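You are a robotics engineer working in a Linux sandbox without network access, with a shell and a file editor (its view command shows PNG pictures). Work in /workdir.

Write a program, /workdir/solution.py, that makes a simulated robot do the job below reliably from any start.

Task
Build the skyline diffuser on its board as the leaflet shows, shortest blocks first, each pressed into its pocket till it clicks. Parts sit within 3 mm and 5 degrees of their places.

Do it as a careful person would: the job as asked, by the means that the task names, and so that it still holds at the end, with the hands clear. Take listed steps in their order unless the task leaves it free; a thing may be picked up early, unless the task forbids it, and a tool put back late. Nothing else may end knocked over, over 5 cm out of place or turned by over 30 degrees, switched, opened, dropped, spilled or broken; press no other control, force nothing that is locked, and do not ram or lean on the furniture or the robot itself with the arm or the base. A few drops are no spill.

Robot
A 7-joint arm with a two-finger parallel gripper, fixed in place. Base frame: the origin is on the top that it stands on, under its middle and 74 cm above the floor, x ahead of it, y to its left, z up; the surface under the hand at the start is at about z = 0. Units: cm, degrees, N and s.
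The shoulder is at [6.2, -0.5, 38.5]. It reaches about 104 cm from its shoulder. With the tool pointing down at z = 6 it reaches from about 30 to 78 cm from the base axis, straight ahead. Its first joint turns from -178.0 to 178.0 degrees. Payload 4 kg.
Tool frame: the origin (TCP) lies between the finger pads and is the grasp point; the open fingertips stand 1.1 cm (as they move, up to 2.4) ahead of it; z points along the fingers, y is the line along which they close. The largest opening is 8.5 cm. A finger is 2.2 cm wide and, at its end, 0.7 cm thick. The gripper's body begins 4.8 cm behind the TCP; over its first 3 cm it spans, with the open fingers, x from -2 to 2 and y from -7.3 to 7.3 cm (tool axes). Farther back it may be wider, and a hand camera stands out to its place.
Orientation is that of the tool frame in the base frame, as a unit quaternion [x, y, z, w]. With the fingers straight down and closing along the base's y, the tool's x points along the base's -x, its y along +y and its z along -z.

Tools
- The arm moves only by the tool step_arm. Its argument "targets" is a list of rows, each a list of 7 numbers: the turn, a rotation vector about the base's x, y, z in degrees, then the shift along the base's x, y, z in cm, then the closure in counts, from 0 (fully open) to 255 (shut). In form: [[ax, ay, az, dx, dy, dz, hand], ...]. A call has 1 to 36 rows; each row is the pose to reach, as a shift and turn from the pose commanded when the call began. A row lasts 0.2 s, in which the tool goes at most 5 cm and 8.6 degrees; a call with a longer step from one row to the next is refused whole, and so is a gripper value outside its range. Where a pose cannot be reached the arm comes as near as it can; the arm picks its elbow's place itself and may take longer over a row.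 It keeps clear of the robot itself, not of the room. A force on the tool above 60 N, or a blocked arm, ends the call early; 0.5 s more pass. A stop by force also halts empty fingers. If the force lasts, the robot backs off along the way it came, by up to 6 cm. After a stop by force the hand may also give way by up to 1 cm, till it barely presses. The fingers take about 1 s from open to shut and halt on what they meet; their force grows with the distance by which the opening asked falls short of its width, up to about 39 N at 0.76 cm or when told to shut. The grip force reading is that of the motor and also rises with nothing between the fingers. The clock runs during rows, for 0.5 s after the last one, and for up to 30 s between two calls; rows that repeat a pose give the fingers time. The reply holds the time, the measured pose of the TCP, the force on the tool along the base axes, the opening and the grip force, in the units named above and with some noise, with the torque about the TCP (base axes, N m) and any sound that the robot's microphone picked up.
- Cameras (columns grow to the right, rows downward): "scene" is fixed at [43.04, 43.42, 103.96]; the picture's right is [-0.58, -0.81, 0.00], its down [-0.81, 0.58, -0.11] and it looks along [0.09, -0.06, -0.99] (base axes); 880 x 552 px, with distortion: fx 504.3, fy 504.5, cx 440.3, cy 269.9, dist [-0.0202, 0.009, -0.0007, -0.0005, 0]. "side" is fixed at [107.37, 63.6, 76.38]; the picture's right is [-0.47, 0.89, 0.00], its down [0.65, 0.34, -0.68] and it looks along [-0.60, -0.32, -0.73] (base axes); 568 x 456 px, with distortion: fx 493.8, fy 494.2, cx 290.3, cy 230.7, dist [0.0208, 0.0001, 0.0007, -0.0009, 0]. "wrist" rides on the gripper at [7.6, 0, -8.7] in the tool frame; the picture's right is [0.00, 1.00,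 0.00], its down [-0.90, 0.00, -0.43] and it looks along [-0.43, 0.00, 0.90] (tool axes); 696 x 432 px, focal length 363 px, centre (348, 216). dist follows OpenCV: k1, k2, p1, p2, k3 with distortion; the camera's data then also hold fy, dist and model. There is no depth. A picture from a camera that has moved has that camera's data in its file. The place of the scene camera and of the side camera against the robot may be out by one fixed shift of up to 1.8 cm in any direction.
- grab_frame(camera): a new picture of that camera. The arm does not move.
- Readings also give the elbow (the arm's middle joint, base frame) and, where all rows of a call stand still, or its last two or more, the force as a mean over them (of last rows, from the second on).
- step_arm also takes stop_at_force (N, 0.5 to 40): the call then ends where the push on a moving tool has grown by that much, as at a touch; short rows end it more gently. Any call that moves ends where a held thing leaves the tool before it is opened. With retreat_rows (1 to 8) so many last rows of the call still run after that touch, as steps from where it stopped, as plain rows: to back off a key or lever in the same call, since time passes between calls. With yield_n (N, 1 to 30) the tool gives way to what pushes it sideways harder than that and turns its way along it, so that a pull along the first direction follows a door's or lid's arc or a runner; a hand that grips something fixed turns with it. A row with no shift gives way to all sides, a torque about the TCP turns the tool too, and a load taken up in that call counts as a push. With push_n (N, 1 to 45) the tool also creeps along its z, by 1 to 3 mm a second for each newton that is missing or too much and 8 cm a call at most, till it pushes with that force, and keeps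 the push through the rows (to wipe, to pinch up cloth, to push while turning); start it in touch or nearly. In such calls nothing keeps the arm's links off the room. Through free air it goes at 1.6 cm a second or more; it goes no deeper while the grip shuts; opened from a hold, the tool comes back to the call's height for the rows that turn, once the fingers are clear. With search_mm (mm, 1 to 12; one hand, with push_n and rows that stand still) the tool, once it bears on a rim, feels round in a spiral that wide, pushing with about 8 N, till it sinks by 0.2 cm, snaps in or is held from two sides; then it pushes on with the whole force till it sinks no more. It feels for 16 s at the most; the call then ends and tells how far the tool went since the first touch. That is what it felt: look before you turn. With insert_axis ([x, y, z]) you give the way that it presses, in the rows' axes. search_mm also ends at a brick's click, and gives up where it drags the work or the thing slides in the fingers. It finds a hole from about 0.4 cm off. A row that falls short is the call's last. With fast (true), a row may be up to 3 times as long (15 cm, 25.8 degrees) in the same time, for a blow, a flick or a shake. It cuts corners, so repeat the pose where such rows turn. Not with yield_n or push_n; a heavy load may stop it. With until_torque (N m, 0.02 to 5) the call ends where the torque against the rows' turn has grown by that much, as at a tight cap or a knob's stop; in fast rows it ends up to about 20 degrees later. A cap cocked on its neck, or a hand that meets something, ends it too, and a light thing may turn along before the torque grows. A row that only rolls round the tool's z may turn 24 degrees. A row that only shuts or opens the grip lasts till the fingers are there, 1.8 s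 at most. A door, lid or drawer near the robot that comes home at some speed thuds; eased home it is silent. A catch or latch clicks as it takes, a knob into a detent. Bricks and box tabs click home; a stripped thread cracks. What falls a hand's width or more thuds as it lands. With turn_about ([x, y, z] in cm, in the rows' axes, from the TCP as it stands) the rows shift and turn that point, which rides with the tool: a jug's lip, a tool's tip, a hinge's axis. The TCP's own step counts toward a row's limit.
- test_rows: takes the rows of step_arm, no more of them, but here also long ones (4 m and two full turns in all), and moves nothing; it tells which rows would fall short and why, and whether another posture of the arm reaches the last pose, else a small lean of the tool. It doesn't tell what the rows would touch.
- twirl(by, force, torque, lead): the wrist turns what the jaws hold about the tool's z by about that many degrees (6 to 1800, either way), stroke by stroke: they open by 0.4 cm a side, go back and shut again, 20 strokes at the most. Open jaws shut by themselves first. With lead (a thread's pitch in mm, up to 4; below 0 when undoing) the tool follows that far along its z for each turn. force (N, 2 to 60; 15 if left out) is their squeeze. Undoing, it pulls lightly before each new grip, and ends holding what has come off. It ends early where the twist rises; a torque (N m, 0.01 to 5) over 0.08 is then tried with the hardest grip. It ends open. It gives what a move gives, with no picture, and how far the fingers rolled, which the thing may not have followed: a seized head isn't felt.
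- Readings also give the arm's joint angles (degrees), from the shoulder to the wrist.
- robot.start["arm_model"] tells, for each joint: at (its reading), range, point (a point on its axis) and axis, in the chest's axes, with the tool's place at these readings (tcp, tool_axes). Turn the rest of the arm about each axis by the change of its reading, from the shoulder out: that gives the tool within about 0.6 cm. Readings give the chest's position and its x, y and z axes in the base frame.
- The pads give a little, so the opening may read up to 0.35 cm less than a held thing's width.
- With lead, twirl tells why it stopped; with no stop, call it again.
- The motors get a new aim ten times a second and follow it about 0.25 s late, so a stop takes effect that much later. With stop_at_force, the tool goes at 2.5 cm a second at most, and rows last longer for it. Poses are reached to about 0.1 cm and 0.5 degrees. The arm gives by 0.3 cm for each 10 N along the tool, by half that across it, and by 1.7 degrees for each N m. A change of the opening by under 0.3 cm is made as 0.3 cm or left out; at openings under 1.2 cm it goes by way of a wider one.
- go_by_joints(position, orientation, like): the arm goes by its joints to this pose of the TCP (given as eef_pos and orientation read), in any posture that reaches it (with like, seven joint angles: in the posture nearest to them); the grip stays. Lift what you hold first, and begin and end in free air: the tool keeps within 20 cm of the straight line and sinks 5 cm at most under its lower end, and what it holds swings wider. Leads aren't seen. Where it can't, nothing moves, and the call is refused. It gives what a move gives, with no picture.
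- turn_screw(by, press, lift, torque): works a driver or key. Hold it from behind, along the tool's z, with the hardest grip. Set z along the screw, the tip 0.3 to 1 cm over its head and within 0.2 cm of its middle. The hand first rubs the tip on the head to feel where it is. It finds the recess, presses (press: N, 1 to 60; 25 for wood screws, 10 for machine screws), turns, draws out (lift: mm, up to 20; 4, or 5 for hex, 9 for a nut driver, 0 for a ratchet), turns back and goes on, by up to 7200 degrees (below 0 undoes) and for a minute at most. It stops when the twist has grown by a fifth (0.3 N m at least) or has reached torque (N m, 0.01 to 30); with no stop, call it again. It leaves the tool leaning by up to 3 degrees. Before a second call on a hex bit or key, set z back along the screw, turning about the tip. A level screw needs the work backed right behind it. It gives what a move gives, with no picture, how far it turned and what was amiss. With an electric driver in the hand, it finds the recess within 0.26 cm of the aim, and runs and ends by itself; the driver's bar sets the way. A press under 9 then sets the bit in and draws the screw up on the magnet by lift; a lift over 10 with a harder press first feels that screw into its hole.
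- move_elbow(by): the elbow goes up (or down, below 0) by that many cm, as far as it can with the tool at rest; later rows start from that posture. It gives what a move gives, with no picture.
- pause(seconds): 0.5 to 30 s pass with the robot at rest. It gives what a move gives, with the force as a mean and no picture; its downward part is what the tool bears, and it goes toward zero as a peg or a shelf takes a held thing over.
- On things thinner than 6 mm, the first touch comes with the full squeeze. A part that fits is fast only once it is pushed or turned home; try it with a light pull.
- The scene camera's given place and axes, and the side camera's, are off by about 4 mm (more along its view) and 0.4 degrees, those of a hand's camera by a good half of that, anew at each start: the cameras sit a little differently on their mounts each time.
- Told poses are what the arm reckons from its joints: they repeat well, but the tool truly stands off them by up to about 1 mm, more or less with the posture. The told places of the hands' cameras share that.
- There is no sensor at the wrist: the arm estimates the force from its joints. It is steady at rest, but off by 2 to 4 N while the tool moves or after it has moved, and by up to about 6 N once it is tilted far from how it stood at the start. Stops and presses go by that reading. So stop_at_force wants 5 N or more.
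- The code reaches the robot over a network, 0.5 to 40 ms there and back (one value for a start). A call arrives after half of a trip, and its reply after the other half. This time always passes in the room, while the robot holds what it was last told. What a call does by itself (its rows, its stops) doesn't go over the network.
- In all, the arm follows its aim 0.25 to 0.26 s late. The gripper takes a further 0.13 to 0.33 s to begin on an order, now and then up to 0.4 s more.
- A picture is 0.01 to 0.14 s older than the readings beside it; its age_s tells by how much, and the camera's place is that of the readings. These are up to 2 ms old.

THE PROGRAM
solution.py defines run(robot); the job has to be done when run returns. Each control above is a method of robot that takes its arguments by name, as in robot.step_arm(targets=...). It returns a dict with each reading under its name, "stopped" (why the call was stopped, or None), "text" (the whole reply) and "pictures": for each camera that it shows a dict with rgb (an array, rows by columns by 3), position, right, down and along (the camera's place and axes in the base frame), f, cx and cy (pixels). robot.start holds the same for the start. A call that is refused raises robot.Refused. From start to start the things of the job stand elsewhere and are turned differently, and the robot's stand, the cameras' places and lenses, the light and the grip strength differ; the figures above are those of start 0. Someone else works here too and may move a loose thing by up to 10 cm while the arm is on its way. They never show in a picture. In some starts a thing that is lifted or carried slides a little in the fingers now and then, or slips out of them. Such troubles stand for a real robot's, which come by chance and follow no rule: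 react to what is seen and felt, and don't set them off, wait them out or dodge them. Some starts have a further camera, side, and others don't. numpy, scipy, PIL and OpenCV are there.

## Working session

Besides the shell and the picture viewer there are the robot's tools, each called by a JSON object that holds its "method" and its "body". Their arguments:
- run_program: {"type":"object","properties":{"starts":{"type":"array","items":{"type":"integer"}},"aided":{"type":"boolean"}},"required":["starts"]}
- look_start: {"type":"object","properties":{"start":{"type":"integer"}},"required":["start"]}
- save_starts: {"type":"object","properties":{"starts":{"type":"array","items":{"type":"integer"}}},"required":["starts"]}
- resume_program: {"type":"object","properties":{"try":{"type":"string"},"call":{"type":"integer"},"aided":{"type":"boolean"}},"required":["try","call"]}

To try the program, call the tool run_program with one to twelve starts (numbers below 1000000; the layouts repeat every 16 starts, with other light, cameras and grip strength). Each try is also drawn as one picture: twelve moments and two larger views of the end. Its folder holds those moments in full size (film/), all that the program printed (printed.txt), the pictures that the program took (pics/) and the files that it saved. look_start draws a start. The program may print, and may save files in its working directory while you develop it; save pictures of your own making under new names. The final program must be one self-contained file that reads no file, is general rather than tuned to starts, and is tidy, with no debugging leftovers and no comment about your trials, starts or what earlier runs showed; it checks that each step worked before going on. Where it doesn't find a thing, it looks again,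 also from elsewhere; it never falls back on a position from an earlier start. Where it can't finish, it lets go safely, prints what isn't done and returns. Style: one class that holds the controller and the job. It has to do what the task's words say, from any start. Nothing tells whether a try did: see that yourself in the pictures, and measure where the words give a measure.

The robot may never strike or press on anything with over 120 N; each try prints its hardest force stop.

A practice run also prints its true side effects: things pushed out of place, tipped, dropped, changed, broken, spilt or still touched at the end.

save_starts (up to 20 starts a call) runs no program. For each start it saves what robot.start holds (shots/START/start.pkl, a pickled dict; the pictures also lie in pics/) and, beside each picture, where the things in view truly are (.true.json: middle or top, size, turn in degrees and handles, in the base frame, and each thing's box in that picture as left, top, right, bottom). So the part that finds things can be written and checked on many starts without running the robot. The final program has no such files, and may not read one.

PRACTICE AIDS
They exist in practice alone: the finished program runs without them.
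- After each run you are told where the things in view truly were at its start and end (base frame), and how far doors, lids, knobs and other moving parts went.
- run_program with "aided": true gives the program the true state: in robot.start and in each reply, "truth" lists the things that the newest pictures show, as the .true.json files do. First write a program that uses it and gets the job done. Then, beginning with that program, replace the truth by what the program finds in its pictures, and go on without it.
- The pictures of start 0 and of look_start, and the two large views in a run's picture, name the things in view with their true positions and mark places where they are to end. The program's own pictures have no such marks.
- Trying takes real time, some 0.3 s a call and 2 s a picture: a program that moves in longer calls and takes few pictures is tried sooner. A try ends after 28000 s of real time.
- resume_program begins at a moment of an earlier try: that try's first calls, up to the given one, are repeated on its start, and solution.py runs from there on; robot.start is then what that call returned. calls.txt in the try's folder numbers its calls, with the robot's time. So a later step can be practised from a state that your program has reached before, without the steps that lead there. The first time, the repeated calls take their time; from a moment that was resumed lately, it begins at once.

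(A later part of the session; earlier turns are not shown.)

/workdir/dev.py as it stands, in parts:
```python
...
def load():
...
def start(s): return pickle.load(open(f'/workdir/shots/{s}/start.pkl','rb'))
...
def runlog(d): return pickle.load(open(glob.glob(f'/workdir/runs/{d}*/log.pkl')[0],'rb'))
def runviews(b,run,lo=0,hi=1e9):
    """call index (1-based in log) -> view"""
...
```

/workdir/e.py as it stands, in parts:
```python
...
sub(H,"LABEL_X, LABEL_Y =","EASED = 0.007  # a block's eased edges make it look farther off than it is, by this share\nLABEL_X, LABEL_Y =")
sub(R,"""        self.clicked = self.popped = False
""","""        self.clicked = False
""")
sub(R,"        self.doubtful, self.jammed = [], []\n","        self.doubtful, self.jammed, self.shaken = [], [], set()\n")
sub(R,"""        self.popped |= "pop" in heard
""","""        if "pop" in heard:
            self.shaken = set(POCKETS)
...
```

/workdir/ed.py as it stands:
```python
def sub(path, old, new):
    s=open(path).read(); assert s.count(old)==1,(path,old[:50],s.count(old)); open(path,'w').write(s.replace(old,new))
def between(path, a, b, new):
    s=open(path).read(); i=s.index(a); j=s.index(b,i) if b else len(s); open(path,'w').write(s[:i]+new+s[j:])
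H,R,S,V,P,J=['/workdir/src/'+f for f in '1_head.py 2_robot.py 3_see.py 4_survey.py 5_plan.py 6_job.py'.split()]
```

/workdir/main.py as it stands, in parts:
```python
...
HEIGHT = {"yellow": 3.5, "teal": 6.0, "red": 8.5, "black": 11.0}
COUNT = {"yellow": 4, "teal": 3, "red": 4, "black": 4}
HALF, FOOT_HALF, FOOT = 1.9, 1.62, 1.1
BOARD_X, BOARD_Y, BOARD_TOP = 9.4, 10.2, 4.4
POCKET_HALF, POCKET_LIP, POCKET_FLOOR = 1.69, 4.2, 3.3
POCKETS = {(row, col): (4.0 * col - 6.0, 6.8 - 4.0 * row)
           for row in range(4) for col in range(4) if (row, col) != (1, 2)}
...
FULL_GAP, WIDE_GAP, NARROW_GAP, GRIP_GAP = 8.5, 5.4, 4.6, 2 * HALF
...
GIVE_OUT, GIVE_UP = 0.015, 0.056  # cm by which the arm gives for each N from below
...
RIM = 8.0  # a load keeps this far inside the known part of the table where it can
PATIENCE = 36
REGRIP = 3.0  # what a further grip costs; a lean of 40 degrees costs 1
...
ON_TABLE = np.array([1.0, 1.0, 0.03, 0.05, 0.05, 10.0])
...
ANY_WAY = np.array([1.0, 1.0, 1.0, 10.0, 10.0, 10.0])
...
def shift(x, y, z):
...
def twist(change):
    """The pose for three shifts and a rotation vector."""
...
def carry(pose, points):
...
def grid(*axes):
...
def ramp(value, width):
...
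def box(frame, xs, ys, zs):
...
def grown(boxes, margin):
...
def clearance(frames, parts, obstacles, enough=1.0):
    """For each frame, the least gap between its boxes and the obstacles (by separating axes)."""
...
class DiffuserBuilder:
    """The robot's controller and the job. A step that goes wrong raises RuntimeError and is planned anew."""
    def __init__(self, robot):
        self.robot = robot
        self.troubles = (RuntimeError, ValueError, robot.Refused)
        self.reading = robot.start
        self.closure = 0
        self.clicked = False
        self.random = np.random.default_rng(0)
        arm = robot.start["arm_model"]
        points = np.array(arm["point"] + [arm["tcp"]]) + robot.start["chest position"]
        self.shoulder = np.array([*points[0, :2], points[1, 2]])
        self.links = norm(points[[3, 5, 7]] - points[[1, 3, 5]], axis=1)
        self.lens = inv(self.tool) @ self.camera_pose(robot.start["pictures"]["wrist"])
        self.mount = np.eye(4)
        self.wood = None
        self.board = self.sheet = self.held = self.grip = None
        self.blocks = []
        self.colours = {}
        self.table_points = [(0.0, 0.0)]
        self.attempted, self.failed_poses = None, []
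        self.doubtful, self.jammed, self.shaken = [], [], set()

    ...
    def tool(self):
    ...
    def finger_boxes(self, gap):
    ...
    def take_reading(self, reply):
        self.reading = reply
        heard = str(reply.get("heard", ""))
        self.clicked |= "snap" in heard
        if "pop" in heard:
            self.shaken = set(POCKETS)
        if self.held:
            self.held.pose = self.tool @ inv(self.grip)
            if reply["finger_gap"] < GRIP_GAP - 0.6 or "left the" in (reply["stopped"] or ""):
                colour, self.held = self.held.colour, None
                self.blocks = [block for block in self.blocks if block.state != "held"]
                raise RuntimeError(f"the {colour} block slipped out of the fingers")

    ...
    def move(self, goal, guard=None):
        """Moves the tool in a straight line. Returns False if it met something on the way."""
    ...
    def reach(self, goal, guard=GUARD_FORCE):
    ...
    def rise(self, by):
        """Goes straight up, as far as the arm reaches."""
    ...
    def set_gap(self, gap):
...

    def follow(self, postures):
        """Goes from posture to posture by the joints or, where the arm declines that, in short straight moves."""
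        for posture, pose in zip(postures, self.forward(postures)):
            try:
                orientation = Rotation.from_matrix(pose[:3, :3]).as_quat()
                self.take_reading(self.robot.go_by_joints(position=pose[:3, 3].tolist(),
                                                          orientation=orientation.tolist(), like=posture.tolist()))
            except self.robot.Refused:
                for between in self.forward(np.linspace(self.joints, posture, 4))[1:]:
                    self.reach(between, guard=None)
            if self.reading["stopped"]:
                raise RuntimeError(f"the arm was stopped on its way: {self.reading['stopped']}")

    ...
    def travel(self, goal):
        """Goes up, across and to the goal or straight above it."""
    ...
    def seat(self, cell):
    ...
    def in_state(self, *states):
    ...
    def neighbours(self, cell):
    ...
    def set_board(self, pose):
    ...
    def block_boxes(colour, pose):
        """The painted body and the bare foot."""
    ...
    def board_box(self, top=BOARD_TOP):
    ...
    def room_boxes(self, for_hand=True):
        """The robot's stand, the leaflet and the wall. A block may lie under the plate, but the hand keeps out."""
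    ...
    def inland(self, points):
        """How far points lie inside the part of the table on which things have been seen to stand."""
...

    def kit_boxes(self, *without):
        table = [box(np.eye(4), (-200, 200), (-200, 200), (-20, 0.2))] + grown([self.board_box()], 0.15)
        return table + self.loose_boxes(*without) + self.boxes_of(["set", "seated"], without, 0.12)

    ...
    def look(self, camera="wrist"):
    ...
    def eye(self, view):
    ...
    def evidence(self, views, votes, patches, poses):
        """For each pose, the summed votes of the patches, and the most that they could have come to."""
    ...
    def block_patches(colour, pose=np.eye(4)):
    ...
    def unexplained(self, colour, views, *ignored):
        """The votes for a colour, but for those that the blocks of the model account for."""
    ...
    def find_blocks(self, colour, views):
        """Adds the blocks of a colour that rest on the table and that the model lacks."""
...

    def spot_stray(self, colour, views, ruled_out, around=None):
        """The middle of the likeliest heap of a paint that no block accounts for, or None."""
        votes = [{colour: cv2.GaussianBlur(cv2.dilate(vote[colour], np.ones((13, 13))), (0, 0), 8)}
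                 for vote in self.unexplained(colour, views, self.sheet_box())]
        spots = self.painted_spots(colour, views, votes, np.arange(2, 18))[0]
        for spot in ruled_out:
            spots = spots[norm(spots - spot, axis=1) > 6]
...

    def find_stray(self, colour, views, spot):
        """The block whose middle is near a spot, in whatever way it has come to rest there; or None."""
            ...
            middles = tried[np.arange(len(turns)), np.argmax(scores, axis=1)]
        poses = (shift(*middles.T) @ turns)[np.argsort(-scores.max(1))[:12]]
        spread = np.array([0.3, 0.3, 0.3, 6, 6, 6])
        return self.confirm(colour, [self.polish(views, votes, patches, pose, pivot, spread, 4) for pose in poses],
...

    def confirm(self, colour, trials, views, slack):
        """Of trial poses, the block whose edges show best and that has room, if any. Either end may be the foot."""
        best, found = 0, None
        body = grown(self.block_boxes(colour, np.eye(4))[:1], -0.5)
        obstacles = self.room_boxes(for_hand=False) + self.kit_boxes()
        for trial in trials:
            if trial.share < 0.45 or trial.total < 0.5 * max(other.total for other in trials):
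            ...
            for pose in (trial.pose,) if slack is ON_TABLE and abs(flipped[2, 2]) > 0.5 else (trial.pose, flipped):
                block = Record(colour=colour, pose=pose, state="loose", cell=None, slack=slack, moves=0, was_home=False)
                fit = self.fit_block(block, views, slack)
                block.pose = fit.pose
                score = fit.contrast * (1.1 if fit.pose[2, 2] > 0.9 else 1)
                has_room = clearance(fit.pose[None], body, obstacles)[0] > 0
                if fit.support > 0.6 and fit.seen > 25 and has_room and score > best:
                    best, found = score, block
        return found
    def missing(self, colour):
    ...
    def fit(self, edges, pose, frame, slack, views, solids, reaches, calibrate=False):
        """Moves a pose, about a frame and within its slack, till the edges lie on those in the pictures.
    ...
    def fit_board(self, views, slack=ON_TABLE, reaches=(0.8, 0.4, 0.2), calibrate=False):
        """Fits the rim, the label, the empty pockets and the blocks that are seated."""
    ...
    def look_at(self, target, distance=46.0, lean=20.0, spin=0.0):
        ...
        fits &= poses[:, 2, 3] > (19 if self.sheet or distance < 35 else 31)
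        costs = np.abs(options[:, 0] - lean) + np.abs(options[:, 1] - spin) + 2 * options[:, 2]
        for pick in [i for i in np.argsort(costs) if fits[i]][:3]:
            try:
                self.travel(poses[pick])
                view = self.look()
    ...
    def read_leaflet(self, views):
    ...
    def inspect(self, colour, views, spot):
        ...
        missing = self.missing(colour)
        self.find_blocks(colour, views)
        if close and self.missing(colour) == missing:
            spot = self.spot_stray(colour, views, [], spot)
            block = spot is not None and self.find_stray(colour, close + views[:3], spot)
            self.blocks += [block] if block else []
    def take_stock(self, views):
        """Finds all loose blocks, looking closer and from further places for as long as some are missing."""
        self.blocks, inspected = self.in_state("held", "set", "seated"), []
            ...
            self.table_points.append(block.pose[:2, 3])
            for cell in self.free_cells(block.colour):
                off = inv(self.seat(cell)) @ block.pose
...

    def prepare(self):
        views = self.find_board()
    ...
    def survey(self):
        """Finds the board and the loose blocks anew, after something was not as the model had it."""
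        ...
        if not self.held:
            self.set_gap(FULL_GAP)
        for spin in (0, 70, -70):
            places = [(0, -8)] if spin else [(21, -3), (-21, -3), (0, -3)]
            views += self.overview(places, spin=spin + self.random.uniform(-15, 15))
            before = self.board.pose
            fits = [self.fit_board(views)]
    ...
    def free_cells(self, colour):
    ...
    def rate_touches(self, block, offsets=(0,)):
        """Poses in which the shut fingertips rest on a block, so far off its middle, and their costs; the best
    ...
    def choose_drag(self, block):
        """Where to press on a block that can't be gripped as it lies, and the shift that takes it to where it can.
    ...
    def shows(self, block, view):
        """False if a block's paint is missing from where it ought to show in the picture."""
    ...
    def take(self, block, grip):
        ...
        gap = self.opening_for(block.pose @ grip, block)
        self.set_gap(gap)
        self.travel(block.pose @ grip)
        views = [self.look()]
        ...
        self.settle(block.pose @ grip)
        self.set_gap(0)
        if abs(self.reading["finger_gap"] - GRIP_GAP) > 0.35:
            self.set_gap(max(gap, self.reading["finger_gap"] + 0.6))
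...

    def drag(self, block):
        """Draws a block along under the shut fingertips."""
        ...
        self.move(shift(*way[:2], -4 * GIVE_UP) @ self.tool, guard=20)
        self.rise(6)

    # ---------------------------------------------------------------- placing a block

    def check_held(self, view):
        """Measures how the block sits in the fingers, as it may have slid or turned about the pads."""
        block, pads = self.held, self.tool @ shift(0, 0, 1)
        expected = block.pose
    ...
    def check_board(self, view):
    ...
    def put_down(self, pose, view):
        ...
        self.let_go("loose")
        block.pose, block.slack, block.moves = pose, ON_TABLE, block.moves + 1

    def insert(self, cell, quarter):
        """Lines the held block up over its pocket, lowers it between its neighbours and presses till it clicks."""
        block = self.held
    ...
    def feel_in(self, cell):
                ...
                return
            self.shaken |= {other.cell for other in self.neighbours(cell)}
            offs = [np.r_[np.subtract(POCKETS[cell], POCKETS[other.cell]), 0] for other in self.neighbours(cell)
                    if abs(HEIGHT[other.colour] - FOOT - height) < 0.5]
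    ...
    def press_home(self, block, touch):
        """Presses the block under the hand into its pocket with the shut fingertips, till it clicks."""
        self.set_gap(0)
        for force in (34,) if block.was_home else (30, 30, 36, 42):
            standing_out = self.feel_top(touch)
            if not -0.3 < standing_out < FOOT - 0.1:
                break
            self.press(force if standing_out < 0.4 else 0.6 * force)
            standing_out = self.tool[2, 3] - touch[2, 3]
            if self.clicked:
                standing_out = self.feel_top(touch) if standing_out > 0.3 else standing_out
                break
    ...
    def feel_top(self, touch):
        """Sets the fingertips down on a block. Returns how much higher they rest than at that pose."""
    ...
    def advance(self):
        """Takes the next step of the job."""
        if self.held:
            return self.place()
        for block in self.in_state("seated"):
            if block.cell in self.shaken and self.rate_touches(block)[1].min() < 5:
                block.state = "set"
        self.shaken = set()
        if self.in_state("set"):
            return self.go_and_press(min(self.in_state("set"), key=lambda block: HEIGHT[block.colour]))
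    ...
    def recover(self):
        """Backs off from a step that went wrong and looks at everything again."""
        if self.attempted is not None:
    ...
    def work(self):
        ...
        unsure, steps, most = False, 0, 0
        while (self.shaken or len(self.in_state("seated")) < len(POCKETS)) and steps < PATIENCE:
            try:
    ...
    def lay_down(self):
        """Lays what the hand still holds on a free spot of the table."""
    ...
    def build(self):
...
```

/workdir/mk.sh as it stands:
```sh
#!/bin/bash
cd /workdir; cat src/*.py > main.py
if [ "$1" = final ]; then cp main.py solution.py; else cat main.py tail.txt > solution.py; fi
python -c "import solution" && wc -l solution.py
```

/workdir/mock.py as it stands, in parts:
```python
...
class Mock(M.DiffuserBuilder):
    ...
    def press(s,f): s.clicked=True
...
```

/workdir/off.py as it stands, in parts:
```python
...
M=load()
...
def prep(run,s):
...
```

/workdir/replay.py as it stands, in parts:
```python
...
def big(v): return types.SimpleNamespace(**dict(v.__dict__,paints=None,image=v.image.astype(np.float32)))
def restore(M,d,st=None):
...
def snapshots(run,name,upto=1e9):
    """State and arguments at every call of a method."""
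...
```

```bash
cd /workdir && rm -rf src_v6 && cp -r src src_v6 && python - <<'EOF'
from ed import *
# fingers only move where they have room
sub(R,'''    def follow(self, postures):''','''    def set_gap_in_air(self, gap):
        """Opens or shuts the empty fingers, after lifting them as far as it takes for them to touch nothing."""
        sweep = [part for width in np.linspace(self.reading["finger_gap"], gap, 6) for part in self.finger_boxes(width)]
        lifts = np.arange(0, 14, 1.5)
        room = clearance(shift(0, 0, lifts) @ self.tool, sweep, self.kit_boxes(), 0.6)
        if np.argmax(room):
            self.rise(lifts[np.argmax(room)])
        self.set_gap(gap)

    def follow(self, postures):''')
sub(J,'''        self.set_gap(gap)
        self.travel(block.pose @ grip)''','''        self.set_gap_in_air(gap)
        self.travel(block.pose @ grip)''')
between(J,'''    def drag(self, block):''','''    # ---------------------------------------------------------------- placing a block''','''    def draw_along(self, touch, way):
        """Sets the shut fingertips down on a block and draws it along under them."""
        self.reach(shift(0, 0, 1.5) @ touch)
        self.move(shift(0, 0, -0.6) @ touch, guard=7)
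        self.move(shift(0, 0, -8 * GIVE_UP) @ self.tool)
        self.move(shift(*way[:2], -4 * GIVE_UP) @ self.tool, guard=20)

    def drag(self, block):
        self.attempted, way = self.choose_drag(block)
        self.set_gap_in_air(0)
        self.travel(self.attempted)
        self.draw_along(self.attempted, way)
        self.rise(6)

''')
sub(J,'''        self.set_gap(0)
        for force in''','''        self.set_gap_in_air(0)
        if norm(block.lean) > 0.3:
            self.draw_along(shift(*block.lean, 0.3) @ touch, -block.lean)
            self.rise(2)
        block.lean = np.zeros(2)
        for force in''')
sub(J,'''"""Presses the block under the hand into its pocket with the shut fingertips, till it clicks."""''','''"""With the shut fingertips, rights the block under the hand if it leans, and presses it till it clicks."""''')
sub(J,'''        self.set_gap(FULL_GAP)
        self.travel(self.attempted)
        view = self.look()
        self.check_board(view)
        if not self.shows(block, view):''','''        self.set_gap_in_air(FULL_GAP)
        self.travel(self.attempted)
        view = self.look()
        self.check_board(view)
        if norm(block.lean) < 0.3 and not self.shows(block, view):''')
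sub(J,'''        self.rise(6)
        self.survey()

    def work''','''        self.rise(6)
        self.survey()
        if self.held and any(map(self.missing, HEIGHT)):
            self.lay_down()
            self.survey()

    def work''')
sub(J,'''"""Backs off from a step that went wrong and looks at everything again."""''','''"""Backs off from a step that went wrong and looks at everything again; for a long search, with no load."""''')
sub(V,'''            self.set_gap(FULL_GAP)
        for spin in (0, 70, -70):''','''            self.set_gap_in_air(FULL_GAP)
        for spin in (0, 70, -70):''')
sub(V,'''        costs = np.abs(options[:, 0] - lean) + np.abs(options[:, 1] - spin) + 2 * options[:, 2]
''','''        costs = np.abs(options[:, 0] - lean) + np.abs(options[:, 1] - spin) + 2 * options[:, 2]
        if self.held:
            costs += 10 * np.maximum(RIM - self.inland(poses[:, :3, 3]), 0)
''')
sub(V,'''                self.find_blocks(colour, views)
            for colour in filter(self.missing, HEIGHT):''','''                self.find_blocks(colour, views)
            if self.held:
                break
            for colour in filter(self.missing, HEIGHT):''')
between(V,'''            for cell in self.free_cells(block.colour):''','''    def prepare(self):''','''            self.assign_pocket(block)

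    def assign_pocket(self, block):
        """A block that was found with its foot in a pocket of its colour needs only pressing, unless that failed."""
        for cell in self.free_cells(block.colour):
            off = inv(self.seat(cell)) @ block.pose
            square = off[2, 2] > 0.97 and abs(off[0, 0] * off[1, 0]) < 0.14
            if square and (np.abs(off[:3, 3]) < (0.5, 0.5, 1.0)).all() and self.jammed.count(cell) < 3:
                block.lean = carry(block.pose - self.seat(cell), [(0, 0, HEIGHT[block.colour])])[0, :2]
                block.state, block.cell, block.pose = "set", cell, self.seat(cell)

''')
sub(S,'''                block = Record(colour=colour, pose=pose, state="loose", cell=None, slack=slack, moves=0, was_home=False)
''','''                block = Record(colour=colour, pose=pose, state="loose", slack=slack, moves=0,
                               cell=None, lean=np.zeros(2), was_home=False)
''')
sub(S,'''self.room_boxes(for_hand=False) + self.kit_boxes()
''','''self.room_boxes(for_hand=False) + self.kit_boxes(board_top=POCKET_FLOOR)
''')
sub(R,'''    def kit_boxes(self, *without):
        table = [box(np.eye(4), (-200, 200), (-200, 200), (-20, 0.2))] + grown([self.board_box()], 0.15)''','''    def kit_boxes(self, *without, board_top=BOARD_TOP):
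        table = [box(np.eye(4), (-200, 200), (-200, 200), (-20, 0.2))] + grown([self.board_box(board_top)], 0.15)''')
sub(H,'PATIENCE = 36','PATIENCE = 48')
EOF
grep -n "def drag" -B12 -A12 src/6_job.py | head -50; grep -n "def prepare" -B4 -A4 src/4_survey.py; awk 'length>120 {print FILENAME": "FNR}' src/*.py; ./mk.sh
cat > mkres2.py <<'EOF'
"""mkres2.py RUN START 'seated colours' 'extra cells' [extra code file]"""
from off import *
import base64,os
run,s,cols,extra=sys.argv[1],int(sys.argv[2]),sys.argv[3].split(),eval(sys.argv[4])
b,V=prep(run,s); b.read_leaflet(V)
for c in reversed(M.HEIGHT): b.find_blocks(c,V)
b.table_points+=[k.pose[:2,3] for k in b.blocks]
for cell,c in b.colours.items():
    if c in cols or cell in extra:
        k=next(k for k in b.in_state('loose') if k.colour==c); k.state,k.cell,k.pose,k.was_home='seated',cell,b.seat(cell),True
b.blocks=b.in_state('seated')
st0=dict(start(s%16)); st0['pictures']={c:{k:v for k,v in p.items() if k!='rgb'} for c,p in st0['pictures'].items()}
st={k:v for k,v in b.__dict__.items() if k not in('troubles','reading','robot')}
blob=base64.b64encode(pickle.dumps((st0,st))).decode()
code=sys.argv[5] if len(sys.argv)>5 else 'pass'
open('solution.py','w').write(open('main.py').read()+open('tail.txt').read()+f'''
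def run(robot):
    import base64
    st0, st = pickle.loads(base64.b64decode("{blob}"))
    rec = _Rec(robot); now = rec.start; rec.start = st0; b = DiffuserBuilder(rec)
    b.__dict__.update(st); b.reading = now
    b.prepare = b.recover
    {code}
    try: b.build()
    except Exception: traceback.print_exc(file=__import__('sys').stdout)
    print('END t', b.reading['t'], 'calls', len(rec.log), 'seated', len(b.in_state('seated')))
    open('full.txt', 'w').write('\\n'.join(_full))
    pickle.dump((dict(st0), rec.log), open('log.pkl', 'wb'))
''')
print(b.sup,len(b.blocks))
EOF
python mkres2.py 024_start81012 81012 '' '[(0,1),(2,3)]' "b.colour_in_turn = lambda: 'yellow' if b.free_cells('yellow') else None"; sed -n 104,112p runs/024_start81012/calls.txt
```

```text
45-            raise RuntimeError(f"the fingers did not get hold of the {block.colour} block")
46-        miss = np.r_[difference(np.eye(4), inv(block.pose @ grip) @ self.tool)]
47-        self.held, self.grip, block.state = block, grip @ twist(miss * ALONG_PADS), "held"
48-        self.rise(3)
49-
50-    def draw_along(self, touch, way):
51-        """Sets the shut fingertips down on a block and draws it along under them."""
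52-        self.reach(shift(0, 0, 1.5) @ touch)
53-        self.move(shift(0, 0, -0.6) @ touch, guard=7)
54-        self.move(shift(0, 0, -8 * GIVE_UP) @ self.tool)
55-        self.move(shift(*way[:2], -4 * GIVE_UP) @ self.tool, guard=20)
56-
57:    def drag(self, block):
58-        self.attempted, way = self.choose_drag(block)
59-        self.set_gap_in_air(0)
60-        self.travel(self.attempted)
61-        self.draw_along(self.attempted, way)
62-        self.rise(6)
63-
64-    # ---------------------------------------------------------------- placing a block
65-
66-    def check_held(self, view):
67-        """Measures how the block sits in the fingers, as it may have slid or turned about the pads."""
68-        block, pads = self.held, self.tool @ shift(0, 0, 1)
69-        expected = block.pose
133-            if square and (np.abs(off[:3, 3]) < (0.5, 0.5, 1.0)).all() and self.jammed.count(cell) < 3:
134-                block.lean = carry(block.pose - self.seat(cell), [(0, 0, HEIGHT[block.colour])])[0, :2]
135-                block.state, block.cell, block.pose = "set", cell, self.seat(cell)
136-
137:    def prepare(self):
138-        views = self.find_board()
139-        self.read_leaflet(views)
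140-        self.take_stock(views)
141-
1677 solution.py
0.9961058281696619 2
104 197.6 s step_arm
105 197.6 s grab_frame
106 200.8 s step_arm
107 202.1 s step_arm
108 204.4 s step_arm
109 210.8 s go_by_joints
110 211.7 s step_arm
111 211.7 s grab_frame
112 214.1 s go_by_joints
```

{"method": "resume_program", "body": {"try": "024_start81012", "call": 107}}

```text
start 81012: the program ran to its end; ended at 909 s after 327 calls; force stops 0; side effects: none; picture: runs/025_start81012/film.png
truly, at the start (base frame, cm): diffuser board middle [26.3, -46.2, 2.2], turned 137.0 degrees; yellow block middle [21.3, -28.3, 1.8], turned 1.0 degrees; yellow block middle [57.0, -53.8, 1.8], turned 134.0 degrees; yellow block middle [16.0, -23.9, 1.8], turned 130.0 degrees; yellow block middle [30.9, -62.9, 1.8], turned -98.0 degrees; teal block middle [43.9, -40.9, 3.0], turned 136.0 degrees; teal block middle [11.2, -29.7, 3.0], turned 162.0 degrees; teal block middle [9.0, -41.7, 3.0], turned 135.0 degrees; red block middle [52.2, -43.6, 4.3], turned 157.0 degrees; red block middle [43.3, -63.0, 4.3], turned 101.0 degrees; red block middle [32.2, -29.9, 4.3], turned 150.0 degrees; red block middle [37.6, -68.6, 4.3], turned 121.0 degrees; black block middle [24.3, -16.9, 5.5], turned 142.0 degrees; black block middle [48.7, -55.4, 5.5], turned 128.0 degrees; black block middle [17.3, -36.0, 5.5], turned 137.0 degrees; black block middle [6.1, -34.7, 5.5], turned 125.0 degrees
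truly, at the end (base frame, cm): diffuser board middle [26.3, -46.2, 2.2], turned 137.0 degrees; yellow block middle [23.1, -52.6, 5.1], turned 47.0 degrees; yellow block middle [28.6, -46.7, 5.1], turned 47.0 degrees; yellow block middle [34.2, -46.5, 5.1], turned -133.0 degrees; yellow block middle [22.7, -41.3, 5.1], turned -133.0 degrees; teal block middle [43.9, -40.9, 3.0], turned 136.0 degrees; teal block middle [11.2, -29.7, 3.0], turned 162.0 degrees; teal block middle [9.0, -41.7, 3.0], turned 135.0 degrees; red block middle [52.2, -43.6, 4.3], turned 157.0 degrees; red block middle [43.3, -63.0, 4.3], turned 101.0 degrees; red block middle [32.2, -29.9, 4.3], turned 150.0 degrees; red block middle [37.6, -68.6, 4.3], turned 121.0 degrees; black block middle [24.3, -16.9, 5.5], turned 142.0 degrees; black block middle [22.7, -26.4, 5.5], turned -120.0 degrees; black block middle [17.3, -36.0, 5.5], turned 137.0 degrees; black block middle [6.1, -34.7, 5.5], turned 125.0 degrees
INSPECT yellow [ 31.31 -42.83   7.27] 0 20
STOCK 15 views 6 cpu 10 [('y', [29.5, -44.9, 6.4], -0.2)] t 246.4
STOCK 14 views 3 cpu 5 [] t 298.5
Looking again: no yellow block is to be seen.
INSPECT yellow [ 31.51 -43.02   6.84] 0 102
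STOCK 15 views 6 cpu 10 [('y', [29.7, -44.9, 6.3], -0.2)] t 414.4
DRAG yellow [ 29.72 -44.88   6.31] 0 [5.2 3.  0. ] 102
INSPECT yellow [ 49.8  -69.37  16.98] 1 129
INSPECT yellow [ 32.29 -39.66   6.98] 1 144
INSPECT yellow [ 52.5  -75.93   2.7 ] 1 159
INSPECT yellow [ 47.64 -90.49   3.41] 1 176
STOCK 14 views 22 cpu 36 [] t 620.0
Looking again: no yellow block is to be seen.
INSPECT yellow [ 50.62 -71.71  12.19] 1 199
INSPECT yellow [ 35.23 -42.34   6.48] 0 214
STOCK 15 views 11 cpu 16 [('y', [33.0, -42.0, 7.9], -1.0)] t 702.8
Not done: no block has clicked home in row 1, column 1; row 1, column 3; row 1, column 4; row 2, column 1; row 2, column 2; row 2, column 4; row 3, column 1; row 3, column 3; row 4, column 2; row 4, column 3; row 4, column 4.
END t 908.7 calls 327 seated 4
```

```bash
cd /workdir && head -14 runs/025_start81012/full.txt | cut -c1-150; python - <<'EOF'
from ed import *
sub(J,'''        self.survey()
        if self.held and any(map(self.missing, HEIGHT)):
            self.lay_down()
            self.survey()
''','''        self.survey()
        if any(map(self.missing, HEIGHT)):
            self.lay_down()
''')
sub(J,'''        block.pose, block.slack, block.moves = pose, ON_TABLE, block.moves + 1
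''','''        block.pose, block.slack, block.moves = pose, ON_TABLE, block.moves + 1
        if any(map(self.missing, HEIGHT)):
            self.survey()
''')
sub(V,'''        """Finds all loose blocks, looking closer and from further places for as long as some are missing."""''','''        """Finds all loose blocks. While some are missing, the empty hand looks closer and from further places."""''')
sub(J,'''"""Backs off from a step that went wrong and looks at everything again; for a long search, with no load."""''','''"""Backs off from a step that went wrong and looks at everything again. A search needs an empty hand."""''')
EOF
./mk.sh; python mkres2.py 024_start81009 81009 'yellow teal red' '[]' "b.shaken = set(POCKETS); b.closure = 255"; tail -3 runs/024_start81009/calls.txt
```

```text
INSPECT yellow [ 31.31 -42.83   7.27] 0 20
STOCK 15 views 6 cpu 10 [('y', [29.5, -44.9, 6.4], -0.2)] t 246.4
PICK None cpu 0.1 [20] t 246.4
PICK ('black', array([ 48.63, -55.41]), 'tilt', 8, 'lean', 8) cpu 1.9 [20] t 246.4
  loose 0.99/106 
  loose 0.99/212 
  PLACE (array([ 22.55, -26.61,   0.  ]), np.float64(1.0)) cpu 1.2
  held 0.95/108 moved [-0.1  -0.04 -0.11  0.  ] 
STOCK 14 views 3 cpu 5 [] t 298.5
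PICK ('yellow', array([ 56.92, -53.9 ]), 'tilt', 7, 'lean', 8) cpu 0.0 [50] t 319.4
  loose 0.98/62 
  loose 0.98/133 
  PLACE (2, 1) cpu 0.0
  held 0.91/66 moved [ 0.07  0.03 -0.    0.  ] 
1678 solution.py
0.9992446588776489 11
781 1401.7 s step_arm
782 1402.7 s step_arm
783 1404.6 s step_arm
```

{"method": "resume_program", "body": {"try": "024_start81009", "call": 783}}

```text
start 81009: the program ran to its end; ended at 4615 s after 1207 calls; force stops 0; side effects: none; picture: runs/026_start81009/film.png
truly, at the start (base frame, cm): diffuser board middle [44.1, -36.6, 2.2], turned 130.0 degrees; yellow block middle [45.3, -13.2, 1.8], turned 146.0 degrees; yellow block middle [71.2, -41.7, 1.8], turned -75.0 degrees; yellow block middle [27.6, -15.0, 1.8], turned 163.0 degrees; yellow block middle [42.8, -58.8, 1.8], turned 152.0 degrees; teal block middle [56.8, -44.7, 3.0], turned 127.0 degrees; teal block middle [22.5, -18.9, 3.0], turned 142.0 degrees; teal block middle [27.1, -43.7, 3.0], turned 103.0 degrees; red block middle [62.6, -39.7, 4.3], turned 113.0 degrees; red block middle [54.1, -50.7, 4.3], turned 140.0 degrees; red block middle [35.6, -23.3, 4.3], turned 128.0 degrees; red block middle [53.0, -61.6, 1.9], turned -98.0 degrees; black block middle [32.8, -7.6, 5.5], turned 117.0 degrees; black block middle [62.6, -50.9, 5.5], turned 143.0 degrees; black block middle [30.4, -28.1, 5.5], turned -168.0 degrees; black block middle [19.5, -26.2, 5.5], turned 124.0 degrees
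truly, at the end (base frame, cm): diffuser board middle [44.2, -36.5, 2.2], turned 130.0 degrees; yellow block middle [41.2, -31.2, 5.2], turned 130.0 degrees; yellow block middle [46.4, -37.3, 5.1], turned 130.0 degrees; yellow block middle [52.0, -37.8, 5.1], turned -50.0 degrees; yellow block middle [40.2, -42.4, 5.1], turned -140.0 degrees; teal block middle [35.1, -36.2, 6.3], turned 40.0 degrees; teal block middle [45.8, -42.9, 6.3], turned -50.0 degrees; teal block middle [46.9, -31.7, 6.3], turned 40.0 degrees; red block middle [38.2, -33.7, 7.6], turned 130.0 degrees; red block middle [43.8, -34.2, 7.7], turned 40.0 degrees; red block middle [42.7, -45.5, 7.6], turned 130.0 degrees; red block middle [49.4, -34.8, 7.6], turned 129.0 degrees; black block middle [32.8, -7.6, 5.5], turned 117.0 degrees; black block middle [62.6, -50.9, 5.5], turned 143.0 degrees; black block middle [30.4, -28.1, 5.5], turned -168.0 degrees; black block middle [19.5, -26.2, 5.5], turned 124.0 degrees
 1 572
INSPECT red [ 75.08 -60.48   2.77] 1 587
STOCK 14 views 22 cpu 45 [] t 2880.0
Looking again: no red block is to be seen.
INSPECT red [ 42.97 -33.37   7.96] 1 610
INSPECT red [ 44.32 -34.55  14.08] 1 625
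INSPECT red [ 38.11 -33.22  15.16] 1 640
INSPECT red [ 74.97 -60.41   2.75] 1 655
STOCK 14 views 22 cpu 43 [] t 3069.3
Looking again: no red block is to be seen.
INSPECT red [ 42.91 -33.41   7.67] 1 678
INSPECT red [ 44.5  -34.6   14.03] 1 693
INSPECT red [ 74.84 -60.26   2.72] 1 708
INSPECT red [ 80.48 -70.5    2.35] 1 724
STOCK 14 views 22 cpu 44 [] t 3259.6
Looking again: no red block is to be seen.
INSPECT red [ 43.74 -34.03   7.79] 1 747
INSPECT red [ 44.11 -34.02  14.44] 1 762
INSPECT red [ 75.09 -60.39   2.82] 1 777
INSPECT red [ 80.32 -70.8    2.38] 1 792
STOCK 14 views 22 cpu 46 [] t 3452.0
Looking again: no red block is to be seen.
INSPECT red [ 43.9  -34.19   8.14] 1 815
INSPECT black [ 46.03 -29.06   8.3 ] 0 824
INSPECT red [ 44.19 -33.71  14.55] 1 839
INSPECT red [ 74.82 -60.35   2.76] 1 854
STOCK 14 views 22 cpu 50 [] t 3649.9
Looking again: no red block is to be seen.
INSPECT red [ 43.88 -34.29   8.03] 1 883
INSPECT black [ 46.17 -29.68   8.26] 0 892
INSPECT red [ 44.24 -33.99  14.44] 1 907
INSPECT red [ 75.01 -60.29   2.81] 1 922
STOCK 14 views 22 cpu 51 [] t 3850.4
Looking again: no red block is to be seen.
INSPECT red [ 43.14 -33.69   8.08] 1 952
INSPECT red [ 44.37 -34.35  14.32] 1 967
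INSPECT red [ 38.14 -33.32  15.02] 1 982
INSPECT red [ 74.97 -60.41   2.76] 1 997
STOCK 14 views 22 cpu 47 [] t 4043.8
Looking again: no red block is to be seen.
INSPECT red [ 43.82 -34.12   7.67] 1 1020
INSPECT black [ 46.41 -29.25   8.21] 0 1029
INSPECT red [ 43.92 -33.88  14.26] 1 1044
INSPECT red [ 74.99 -60.32   2.87] 1 1059
STOCK 14 views 22 cpu 37 [] t 4232.0
Looking again: no red block is to be seen.
INSPECT red [ 43.17 -33.35   8.02] 1 1088
INSPECT red [ 44.13 -34.23  14.25] 1 1103
INSPECT red [ 74.95 -60.33   2.84] 1 1118
INSPECT red [ 80.25 -70.7    2.39] 1 1134
STOCK 14 views 22 cpu 44 [] t 4419.7
Looking again: no red block is to be seen.
INSPECT red [ 43.7  -33.89   7.55] 1 1157
INSPECT red [ 44.11 -33.93  14.2 ] 1 1172
INSPECT red [ 75.07 -60.39   2.8 ] 1 1187
INSPECT red [ 80.53 -70.46   2.59] 1 1203
STOCK 14 views 22 cpu 42 [] t 4609.9
Looking again: no red block is to be seen.
Not done: no block has clicked home in row 1, column 3; row 2, column 2; row 3, column 1; row 3, column 3; row 4, column 4.
END t 4614.7 calls 1207 seated 10
```

```bash
cd /workdir && head -42 runs/026_start81009/full.txt | cut -c1-170
```

```text
STOCK 15 views 3 cpu 4 [] t 1419.2
  board 0.85/444 moved [-0.03  0.01 -0.05]
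    [19]   F=[-5.3, 6.8, 38.6]  z=9.26
  NO CLICK (0, 1)
  board 0.91/488 moved [-0.05 -0.    0.01]
    [31]   F=[-5.1, 4.3, 30.1]  z=9.29
  NO CLICK (3, 0)
  board 0.79/356 moved [0.08 0.04 0.03]
    [42]   F=[-3.8, 3.9, 37.3]  z=11.7
  NO CLICK (0, 3)
  board 0.83/511 moved [-0.05 -0.03 -0.01]
    [53]   F=[-5.1, 5.6, 34.3]  z=11.69
  NO CLICK (1, 0)
  board 0.84/499 moved [-0.01 -0.04  0.07]
    [64]   F=[-3.4, 5.0, 33.2]  z=11.69
  NO CLICK (3, 2)
  board 0.90/445 moved [-0.    0.05 -0.06]
    [76]   F=[-4.2, 3.1, 29.9]  z=14.22
  NO CLICK (0, 0)
  board 0.82/369 moved [ 0.03 -0.04 -0.05]
    [87]  snap F=[-2.3, 2.8, 34.8]  z=14.22
  HOME (1, 3)
  board 0.88/475 moved [-0.02 -0.01  0.13]
Looking again: the red block does not sit in its pocket.
INSPECT red [ 43.87 -34.29   8.02] 1 120
INSPECT red [ 44.23 -33.99  14.43] 1 135
INSPECT red [ 75.06 -60.31   2.77] 1 150
INSPECT red [ 80.65 -70.2    2.52] 1 166
STOCK 14 views 22 cpu 33 [] t 1735.9
  board 0.93/529 moved [-0.07 -0.01 -0.09]
    [178]   F=[-5.9, 4.0, 34.9]  z=14.19
  NO CLICK (3, 1)
Looking again: no red block is to be seen.
INSPECT red [ 43.9  -34.21   8.13] 1 200
INSPECT red [ 44.31 -33.7   14.54] 1 215
INSPECT red [ 75.12 -60.37   2.71] 1 230
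INSPECT red [ 80.66 -70.29   2.46] 1 245
STOCK 14 views 22 cpu 29 [] t 1926.1
Looking again: no red block is to be seen.
INSPECT red [ 43.62 -33.9    7.3 ] 1 268
INSPECT red [ 44.71 -34.13  13.83] 1 283
INSPECT red [ 38.42 -33.45  15.35] 1 298
```

```bash
cd /workdir && grep -l " pop" runs/*/full.txt runs/*/printed.txt 2>/dev/null | xargs -n1 dirname | sort -u; grep -h -B2 -A3 " pop" runs/01*/printed.txt | cut -c1-140 | head -30; python calls.py 026_start81009 '[(93,101)]' | cut -c1-200
cat > t42.py <<'EOF'
from off import *
b,V=prep('024_start81009',81009); b.read_leaflet(V)
for c in reversed(M.HEIGHT): b.find_blocks(c,V)
for cell,c in b.colours.items():
    if c!='black':
        k=next(k for k in b.in_state('loose') if k.colour==c); k.state,k.cell,k.pose='seated',cell,b.seat(cell)
b.blocks=[k for k in b.blocks if k.cell!=(2,2)]
W=list(runviews(b,'026_start81009',100,121).values()); print(len(W))
b.set_board(b.fit_board(W).pose)
s=b.spot_stray('red',W[:3],[]); s=b.spot_stray('red',W,[],s); print('spot',s,b.seat((2,2))[:3,3])
fb=b.fit_block
def f(block,views,slack,*a,**k):
    r=fb(block,views,slack,*a,**k); print(M.carry(r.pose,[(0,0,4.25)])[0],r.pose[:3,2],round(r.support,2),r.seen,round(r.contrast,1)); return r
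b.fit_block=f
cf=b.confirm
def g(c,tr,v,s): print([(round(float(t.share),2),round(t.total)) for t in tr]); return cf(c,tr,v,s)
b.confirm=g
k=b.find_stray('red',W[3:6]+W[:3],s); print(k and k.pose)
print('direct'); f(M.Record(colour='red',pose=b.seat((2,2))),W[:3],M.ANY_WAY); f(M.Record(colour='red',pose=b.seat((2,2))),W,M.ANY_WAY)
EOF
python t42.py | cut -c1-200 | awk 'NR<9 || /direct/ {print; if(/direct/) p=1; next} p'
```

```text
runs/010_start23
  -> set z 3.37
    [442]   F=[-3.3, 3.7, 25.0]  z=14.44
    [444]  pop F=[-4.3, 5.8, 32.8]  z=14.49
    [446]   F=[-6.8, 10.1, 40.5]  z=14.48
  NO CLICK (3, 1)
PICK ('red', array([ 51.54, -46.74]), 'tilt', 8, 'lean', 82) cpu 0.2 [448] t 747.4
93 grab_frame
94 step 2 [0.  0.  1.5 1. ]  -> [43.84, -34.19, 15.9] d [0.02 0.   1.53] [0. 0. 0.] F [1.3, 0.6, -0.7] [-0.15, 0.3, -0.09] 8.44   
95 step 3 [  0.   0.   0. 255.]  -> [43.84, -34.19, 15.88] d [ 0.    0.   -0.02] [0. 0. 0.] F [1.4, 0.7, -0.7] [-0.17, 0.32, -0.08] 0.0   
96 step 2 [  0.01  -0.05   0.03 255.  ] {'stop_at_force': 9.0} -> [43.89, -34.28, 15.89] d [ 0.05 -0.09  0.01] [-0.   0.   0.5] F [0.9, 1.3, -0.4] [-0.27, 0.15, 0.1] 0.0   
97 step 5 [ -0.04   0.04  -1.98 255.  ] {'stop_at_force': 7} -> [43.88, -34.22, 14.8] d [-0.01  0.06 -1.09] [0. 0. 0.] F [-0.5, 1.2, 1.6] [-0.06, 0.15, 0.13] 0.0 stopped in row 4: the force on the too
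98 step 10 [ -0.23   0.21  -1.14 255.  ]  -> [44.01, -34.05, 14.67] d [ 0.13  0.17 -0.13] [-0.2 -0.7  0. ] F [1.8, 3.0, 16.4] [-0.03, 0.02, 0.25] 0.0   
99 step 4 [  0.36  -0.04   1.01 255.  ]  -> [44.0, -34.03, 14.66] d [-0.01  0.02 -0.01] [ 0.2  0.8 -0.5] F [-0.3, 0.6, 0.4] [0.03, 0.05, 0.12] 0.0   
100 step 2 [  0.   0.   2. 255.]  -> [43.97, -34.03, 16.7] d [-0.03  0.    2.04] [0. 0. 0.] F [-0.9, 1.3, 1.2] [-0.19, 0.1, 0.12] 0.0   
101 step 4 [  0.   0.   6. 255.]  -> [43.97, -34.05, 22.73] d [ 0.   -0.02  6.03] [-0.1  0.   0. ] F [0.0, -0.1, -1.1] [0.02, 0.19, 0.08] 0.0   
6
spot [ 43.78 -34.29   7.9 ] [ 43.94 -34.24   3.31]
[(0.86, 96), (0.81, 96), (0.83, 94), (0.82, 92), (0.87, 97), (0.87, 99), (0.87, 98), (0.78, 90), (0.83, 96), (0.8, 96), (0.86, 94), (0.82, 93)]
[ 45.38 -33.03   9.39] [-0.61 -0.49 -0.62] 0.34 657 -8.2
[ 44.59 -33.66   8.65] [0.48 0.42 0.77] 0.37 520 1.2
[ 42.27 -32.34   6.26] [ 0.59 -0.73 -0.35] 0.24 479 -7.1
[ 42.92 -33.13   6.6 ] [-0.59  0.69  0.43] 0.28 342 -5.8
[ 45.72 -32.88   8.94] [-0.77 -0.6  -0.23] 0.33 542 -6.4
direct
[ 44.02 -34.29   7.75] [-0.02 -0.    1.  ] 0.86 191 18.2
[ 43.92 -34.23   7.74] [ 0.   -0.01  1.  ] 0.86 455 42.2
```

```bash
cd /workdir && python - <<'EOF'
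from ed import *
sub(S,'''    def spot_stray(self, colour''','''    def find_in_pockets(self, colour, views):
        """Adds the blocks of a colour that stand or lean in pockets which the model has as empty."""
        leans = twist(grid([0], [0], [0.1, 0.9], [-8, 0, 8], [-8, 0, 8], [0]))
        votes, patches = self.unexplained(colour, views), self.block_patches(colour)
        for cell in sorted(set(POCKETS) - {block.cell for block in self.in_state("set", "seated")}):
            poses = self.seat(cell) @ leans
            total, most = self.evidence(views, votes, patches, poses)
            trials = [Record(pose=poses[i], total=total[i], share=total[i] / most[i])
                      for i in [4, 13, *np.argsort(-total)[:3]] if total[i] > 10]
            block = self.missing(colour) and self.confirm(colour, trials, views, ANY_WAY)
            if block and norm((block.pose - self.seat(cell))[:2, 3]) < 0.7:
                self.blocks.append(block)
                votes = self.unexplained(colour, views)

    def spot_stray(self, colour''')
sub(S,'''        poses = (shift(*middles.T) @ turns)[np.argsort(-scores.max(1))[:12]]
''','''        poses = shift(*middles.T) @ turns
        poses = poses[np.argsort(-scores.max(1) * ramp(1 + self.room_for(colour, poses), 2))[:12]]
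''')
sub(S,'''    def confirm(self, colour''','''    def room_for(self, colour, poses):
        """For each pose of a block, how far its core keeps from all else. Its corners may dip into pockets."""
        core = grown(self.block_boxes(colour, np.eye(4))[:1], -0.5)
        return clearance(poses, core, self.room_boxes(for_hand=False) + self.kit_boxes(board_top=POCKET_FLOOR))

    def confirm(self, colour''')
sub(S,'''        body = grown(self.block_boxes(colour, np.eye(4))[:1], -0.5)
        obstacles = self.room_boxes(for_hand=False) + self.kit_boxes(board_top=POCKET_FLOOR)
''','')
sub(S,'''                has_room = clearance(fit.pose[None], body, obstacles)[0] > 0
                if fit.support > 0.6 and fit.seen > 25 and has_room and score > best:''','''                if fit.support > 0.6 and fit.seen > 25 and score > best and self.room_for(colour, fit.pose[None]) > 0:''')
sub(V,'''                self.find_blocks(colour, views)
            if self.held:''','''                self.find_blocks(colour, views)
            for colour in filter(self.missing, reversed(HEIGHT)):
                self.find_in_pockets(colour, views)
            if self.held:''')
sub(V,'''        self.find_blocks(colour, views)
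        if close and''','''        self.find_blocks(colour, views)
        self.find_in_pockets(colour, views)
        if close and''')
sub(J,'''        for force in (34,) if block.was_home else (30, 30, 36, 42):
            standing_out = self.feel_top(touch)
            if not -0.3 < standing_out < FOOT - 0.1:
                break
            self.press(force if standing_out < 0.4 else 0.6 * force)
            standing_out = self.tool[2, 3] - touch[2, 3]
            if self.clicked:
''','''        for force in (34, 34, 34) if block.was_home else (30, 30, 36, 42):
            standing_out = self.feel_top(touch)
            if not -0.3 < standing_out < FOOT - 0.1:
                break
            self.press(force if standing_out < 0.4 else 0.6 * force)
            still_home = block.was_home and standing_out < 0.2
            standing_out = self.tool[2, 3] - touch[2, 3]
            if self.clicked or still_home:
''')
sub(J,'''            self.shaken |= {other.cell for other in self.neighbours(cell)}
''','')
sub(J,'''        for block in self.in_state("seated"):
            if block.cell in self.shaken and self.rate_touches(block)[1].min() < 5:
                block.state = "set"
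        self.shaken = set()
''','''        for block in self.in_state("seated") if self.popped else ():
            if self.rate_touches(block)[1].min() < 15:
                block.state = "set"
        self.popped = False
''')
sub(J,'''"""Takes the next step of the job."""''','''"""Takes the next step of the job. If a block was heard to pop out, all within reach are pressed again."""''')
sub(J,'while (self.shaken or','while (self.popped or')
sub(R,'''        if "pop" in heard:
            self.shaken = set(POCKETS)
''','''        self.popped |= "pop" in heard
''')
sub(R,'self.doubtful, self.jammed, self.shaken = [], [], set()','self.doubtful, self.jammed = [], []')
sub(R,'''        self.clicked = False
        self.random''','''        self.clicked = self.popped = False
        self.random''')
EOF
grep -n shaken src/*.py mock.py; awk 'length>120 {print FILENAME": "FNR}' src/*.py; ./mk.sh
sed -i "s/^s=b.spot_stray.*/t=time.time(); b.find_in_pockets('red',W[:3]); print('in pockets',[(k.pose[:3,3],k.pose[:3,2]) for k in b.in_state('loose') if k.colour=='red'],time.time()-t); b.blocks=[k for k in b.blocks if k.colour!='red' or k.state!='loose']\n&/" t42.py; python t42.py | cut -c1-200 | awk 'NR<9 || /direct/ {print; if(/direct/) p=1; next} p'; python t41.py | tail -4;  python mkres2.py 024_start81009 81009 'yellow teal red' '[]' "b.popped = True; b.closure = 255; globals()['PATIENCE'] = 24"
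```

```text
1697 solution.py
6
in pockets [(array([ 44.09, -34.28,   3.51]), array([-0.02, -0.  ,  1.  ]))] 0.3854537010192871
spot [ 43.78 -34.29   7.9 ] [ 43.94 -34.24   3.31]
[(0.75, 89), (0.93, 79), (0.81, 86), (0.69, 84), (0.91, 78), (0.76, 84), (0.78, 85), (0.74, 85), (0.87, 74), (0.72, 88), (0.91, 96), (0.89, 76)]
[ 43.31 -35.62   7.74] [ 0.26  0.55 -0.79] 0.18 677 -16.6
[ 43.51 -35.13   7.06] [-0.25 -0.53  0.81] 0.15 499 -14.5
[ 43.92 -34.22   7.74] [ 0.   -0.01  1.  ] 0.86 455 42.2
[ 43.93 -34.23   8.88] [-0.    0.01 -1.  ] 0.75 655 23.2
direct
[ 44.02 -34.29   7.75] [-0.02 -0.    1.  ] 0.86 191 18.2
[ 43.92 -34.23   7.74] [ 0.   -0.01  1.  ] 0.86 455 42.2
[[  0.04  -0.61   0.79  29.5 ]
 [ -0.37   0.73   0.58 -44.89]
 [ -0.93  -0.32  -0.19   6.4 ]
 [  0.     0.     0.     1.  ]]
0.9992446588776489 11
```

```bash
cd /workdir && cat > t43.py <<'EOF'
from replay import *
M=load(); n=fp=0; miss=tot=0
for run in sys.argv[1:]:
    S=snapshots(run,'take_stock')
    for _,i,st,a,tr in S:
        b=restore(M,st,runlog(run)[0]); V=[big(v) for v in a[0]][-6:]
        b.blocks=b.in_state('held','set','seated')
        for c in reversed(M.HEIGHT): b.find_blocks(c,V)
        B=list(b.blocks)
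        for c in M.HEIGHT:
            M.COUNT[c]+=1; b.find_in_pockets(c,V); M.COUNT[c]-=1; n+=1
            if len(b.blocks)>len(B): fp+=1; print('extra',run,i,c,len(B),b.blocks[-1].pose[:3,2:].T,flush=True)
            b.blocks=list(B)
        for k in b.in_state('seated'):
            b.blocks=[x for x in B if x is not k]; m=len(b.blocks); b.find_in_pockets(k.colour,V); tot+=1
            ok=len(b.blocks)>m
            if ok: b.assign_pocket(b.blocks[-1]); ok=b.blocks[-1].cell==k.cell and np.linalg.norm(b.blocks[-1].lean)<.3
            if not ok: miss+=1; print('miss',run,i,k.colour,k.cell,len(b.blocks)>m and (b.blocks[-1].cell,b.blocks[-1].lean,b.blocks[-1].pose[:3,2]),flush=True)
    print(run,'fp',fp,n,'miss',miss,tot,flush=True)
EOF
(python t43.py 019_start70023 019_start80001 019_start80006 017_start525 017_start522 > a.txt 2>&1 &); ls runs | grep -E "^01[67]" | tr '\n' ' '
```

```text
016_start512 016_start513 016_start514 016_start515 016_start516 016_start517 016_start518 016_start519 016_start520 016_start521 016_start522 016_start523 017_start524 017_start525 017_start526 017_start527 017_start529 017_start530 017_start533 017_start535 017_start540 017_start542 017_start543 017_start545 
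```

{"method": "resume_program", "body": {"try": "024_start81009", "call": 783}}

```text
start 81009: the program ran to its end; ended at 1787 s after 251 calls; force stops 0; side effects: none; picture: runs/027_start81009/film.png
truly, at the start (base frame, cm): diffuser board middle [44.1, -36.6, 2.2], turned 130.0 degrees; yellow block middle [45.3, -13.2, 1.8], turned 146.0 degrees; yellow block middle [71.2, -41.7, 1.8], turned -75.0 degrees; yellow block middle [27.6, -15.0, 1.8], turned 163.0 degrees; yellow block middle [42.8, -58.8, 1.8], turned 152.0 degrees; teal block middle [56.8, -44.7, 3.0], turned 127.0 degrees; teal block middle [22.5, -18.9, 3.0], turned 142.0 degrees; teal block middle [27.1, -43.7, 3.0], turned 103.0 degrees; red block middle [62.6, -39.7, 4.3], turned 113.0 degrees; red block middle [54.1, -50.7, 4.3], turned 140.0 degrees; red block middle [35.6, -23.3, 4.3], turned 128.0 degrees; red block middle [53.0, -61.6, 1.9], turned -98.0 degrees; black block middle [32.8, -7.6, 5.5], turned 117.0 degrees; black block middle [62.6, -50.9, 5.5], turned 143.0 degrees; black block middle [30.4, -28.1, 5.5], turned -168.0 degrees; black block middle [19.5, -26.2, 5.5], turned 124.0 degrees
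truly, at the end (base frame, cm): diffuser board middle [44.2, -36.5, 2.2], turned 129.0 degrees; yellow block middle [41.3, -31.1, 5.2], turned 129.0 degrees; yellow block middle [46.4, -37.3, 5.1], turned 129.0 degrees; yellow block middle [52.0, -37.8, 5.1], turned -51.0 degrees; yellow block middle [40.2, -42.3, 5.1], turned -141.0 degrees; teal block middle [35.1, -36.2, 6.3], turned 39.0 degrees; teal block middle [45.8, -42.9, 6.3], turned -51.0 degrees; teal block middle [46.9, -31.6, 6.3], turned 39.0 degrees; red block middle [38.2, -33.6, 7.6], turned 130.0 degrees; red block middle [43.8, -34.2, 7.6], turned 39.0 degrees; red block middle [42.8, -45.4, 7.6], turned 129.0 degrees; red block middle [49.5, -34.7, 7.6], turned 129.0 degrees; black block middle [48.9, -40.3, 8.8], turned -51.0 degrees; black block middle [44.4, -28.5, 8.8], turned 129.0 degrees; black block middle [37.7, -39.3, 8.8], turned -51.0 degrees; black block middle [43.3, -39.8, 8.8], turned -140.0 degrees
STOCK 15 views 3 cpu 3 [] t 1419.2
    [19]   F=[-6.3, 5.9, 33.5]  z=9.26
  NO CLICK (0, 1)
    [31]   F=[-4.7, 4.2, 29.7]  z=9.29
  NO CLICK (3, 0)
    [43]   F=[-3.7, 4.6, 42.1]  z=11.71
  NO CLICK (0, 3)
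    [54]   F=[-5.9, 4.6, 33.8]  z=11.71
  NO CLICK (1, 0)
    [65]   F=[-5.3, 3.5, 37.6]  z=11.68
  NO CLICK (3, 2)
    [77]   F=[-2.4, 4.0, 30.2]  z=14.2
  NO CLICK (0, 0)
    [114]   F=[-5.5, 5.2, 34.5]  z=14.2
  NO CLICK (3, 1)
The diffuser is built.
END t 1787.4 calls 251 seated 15
```

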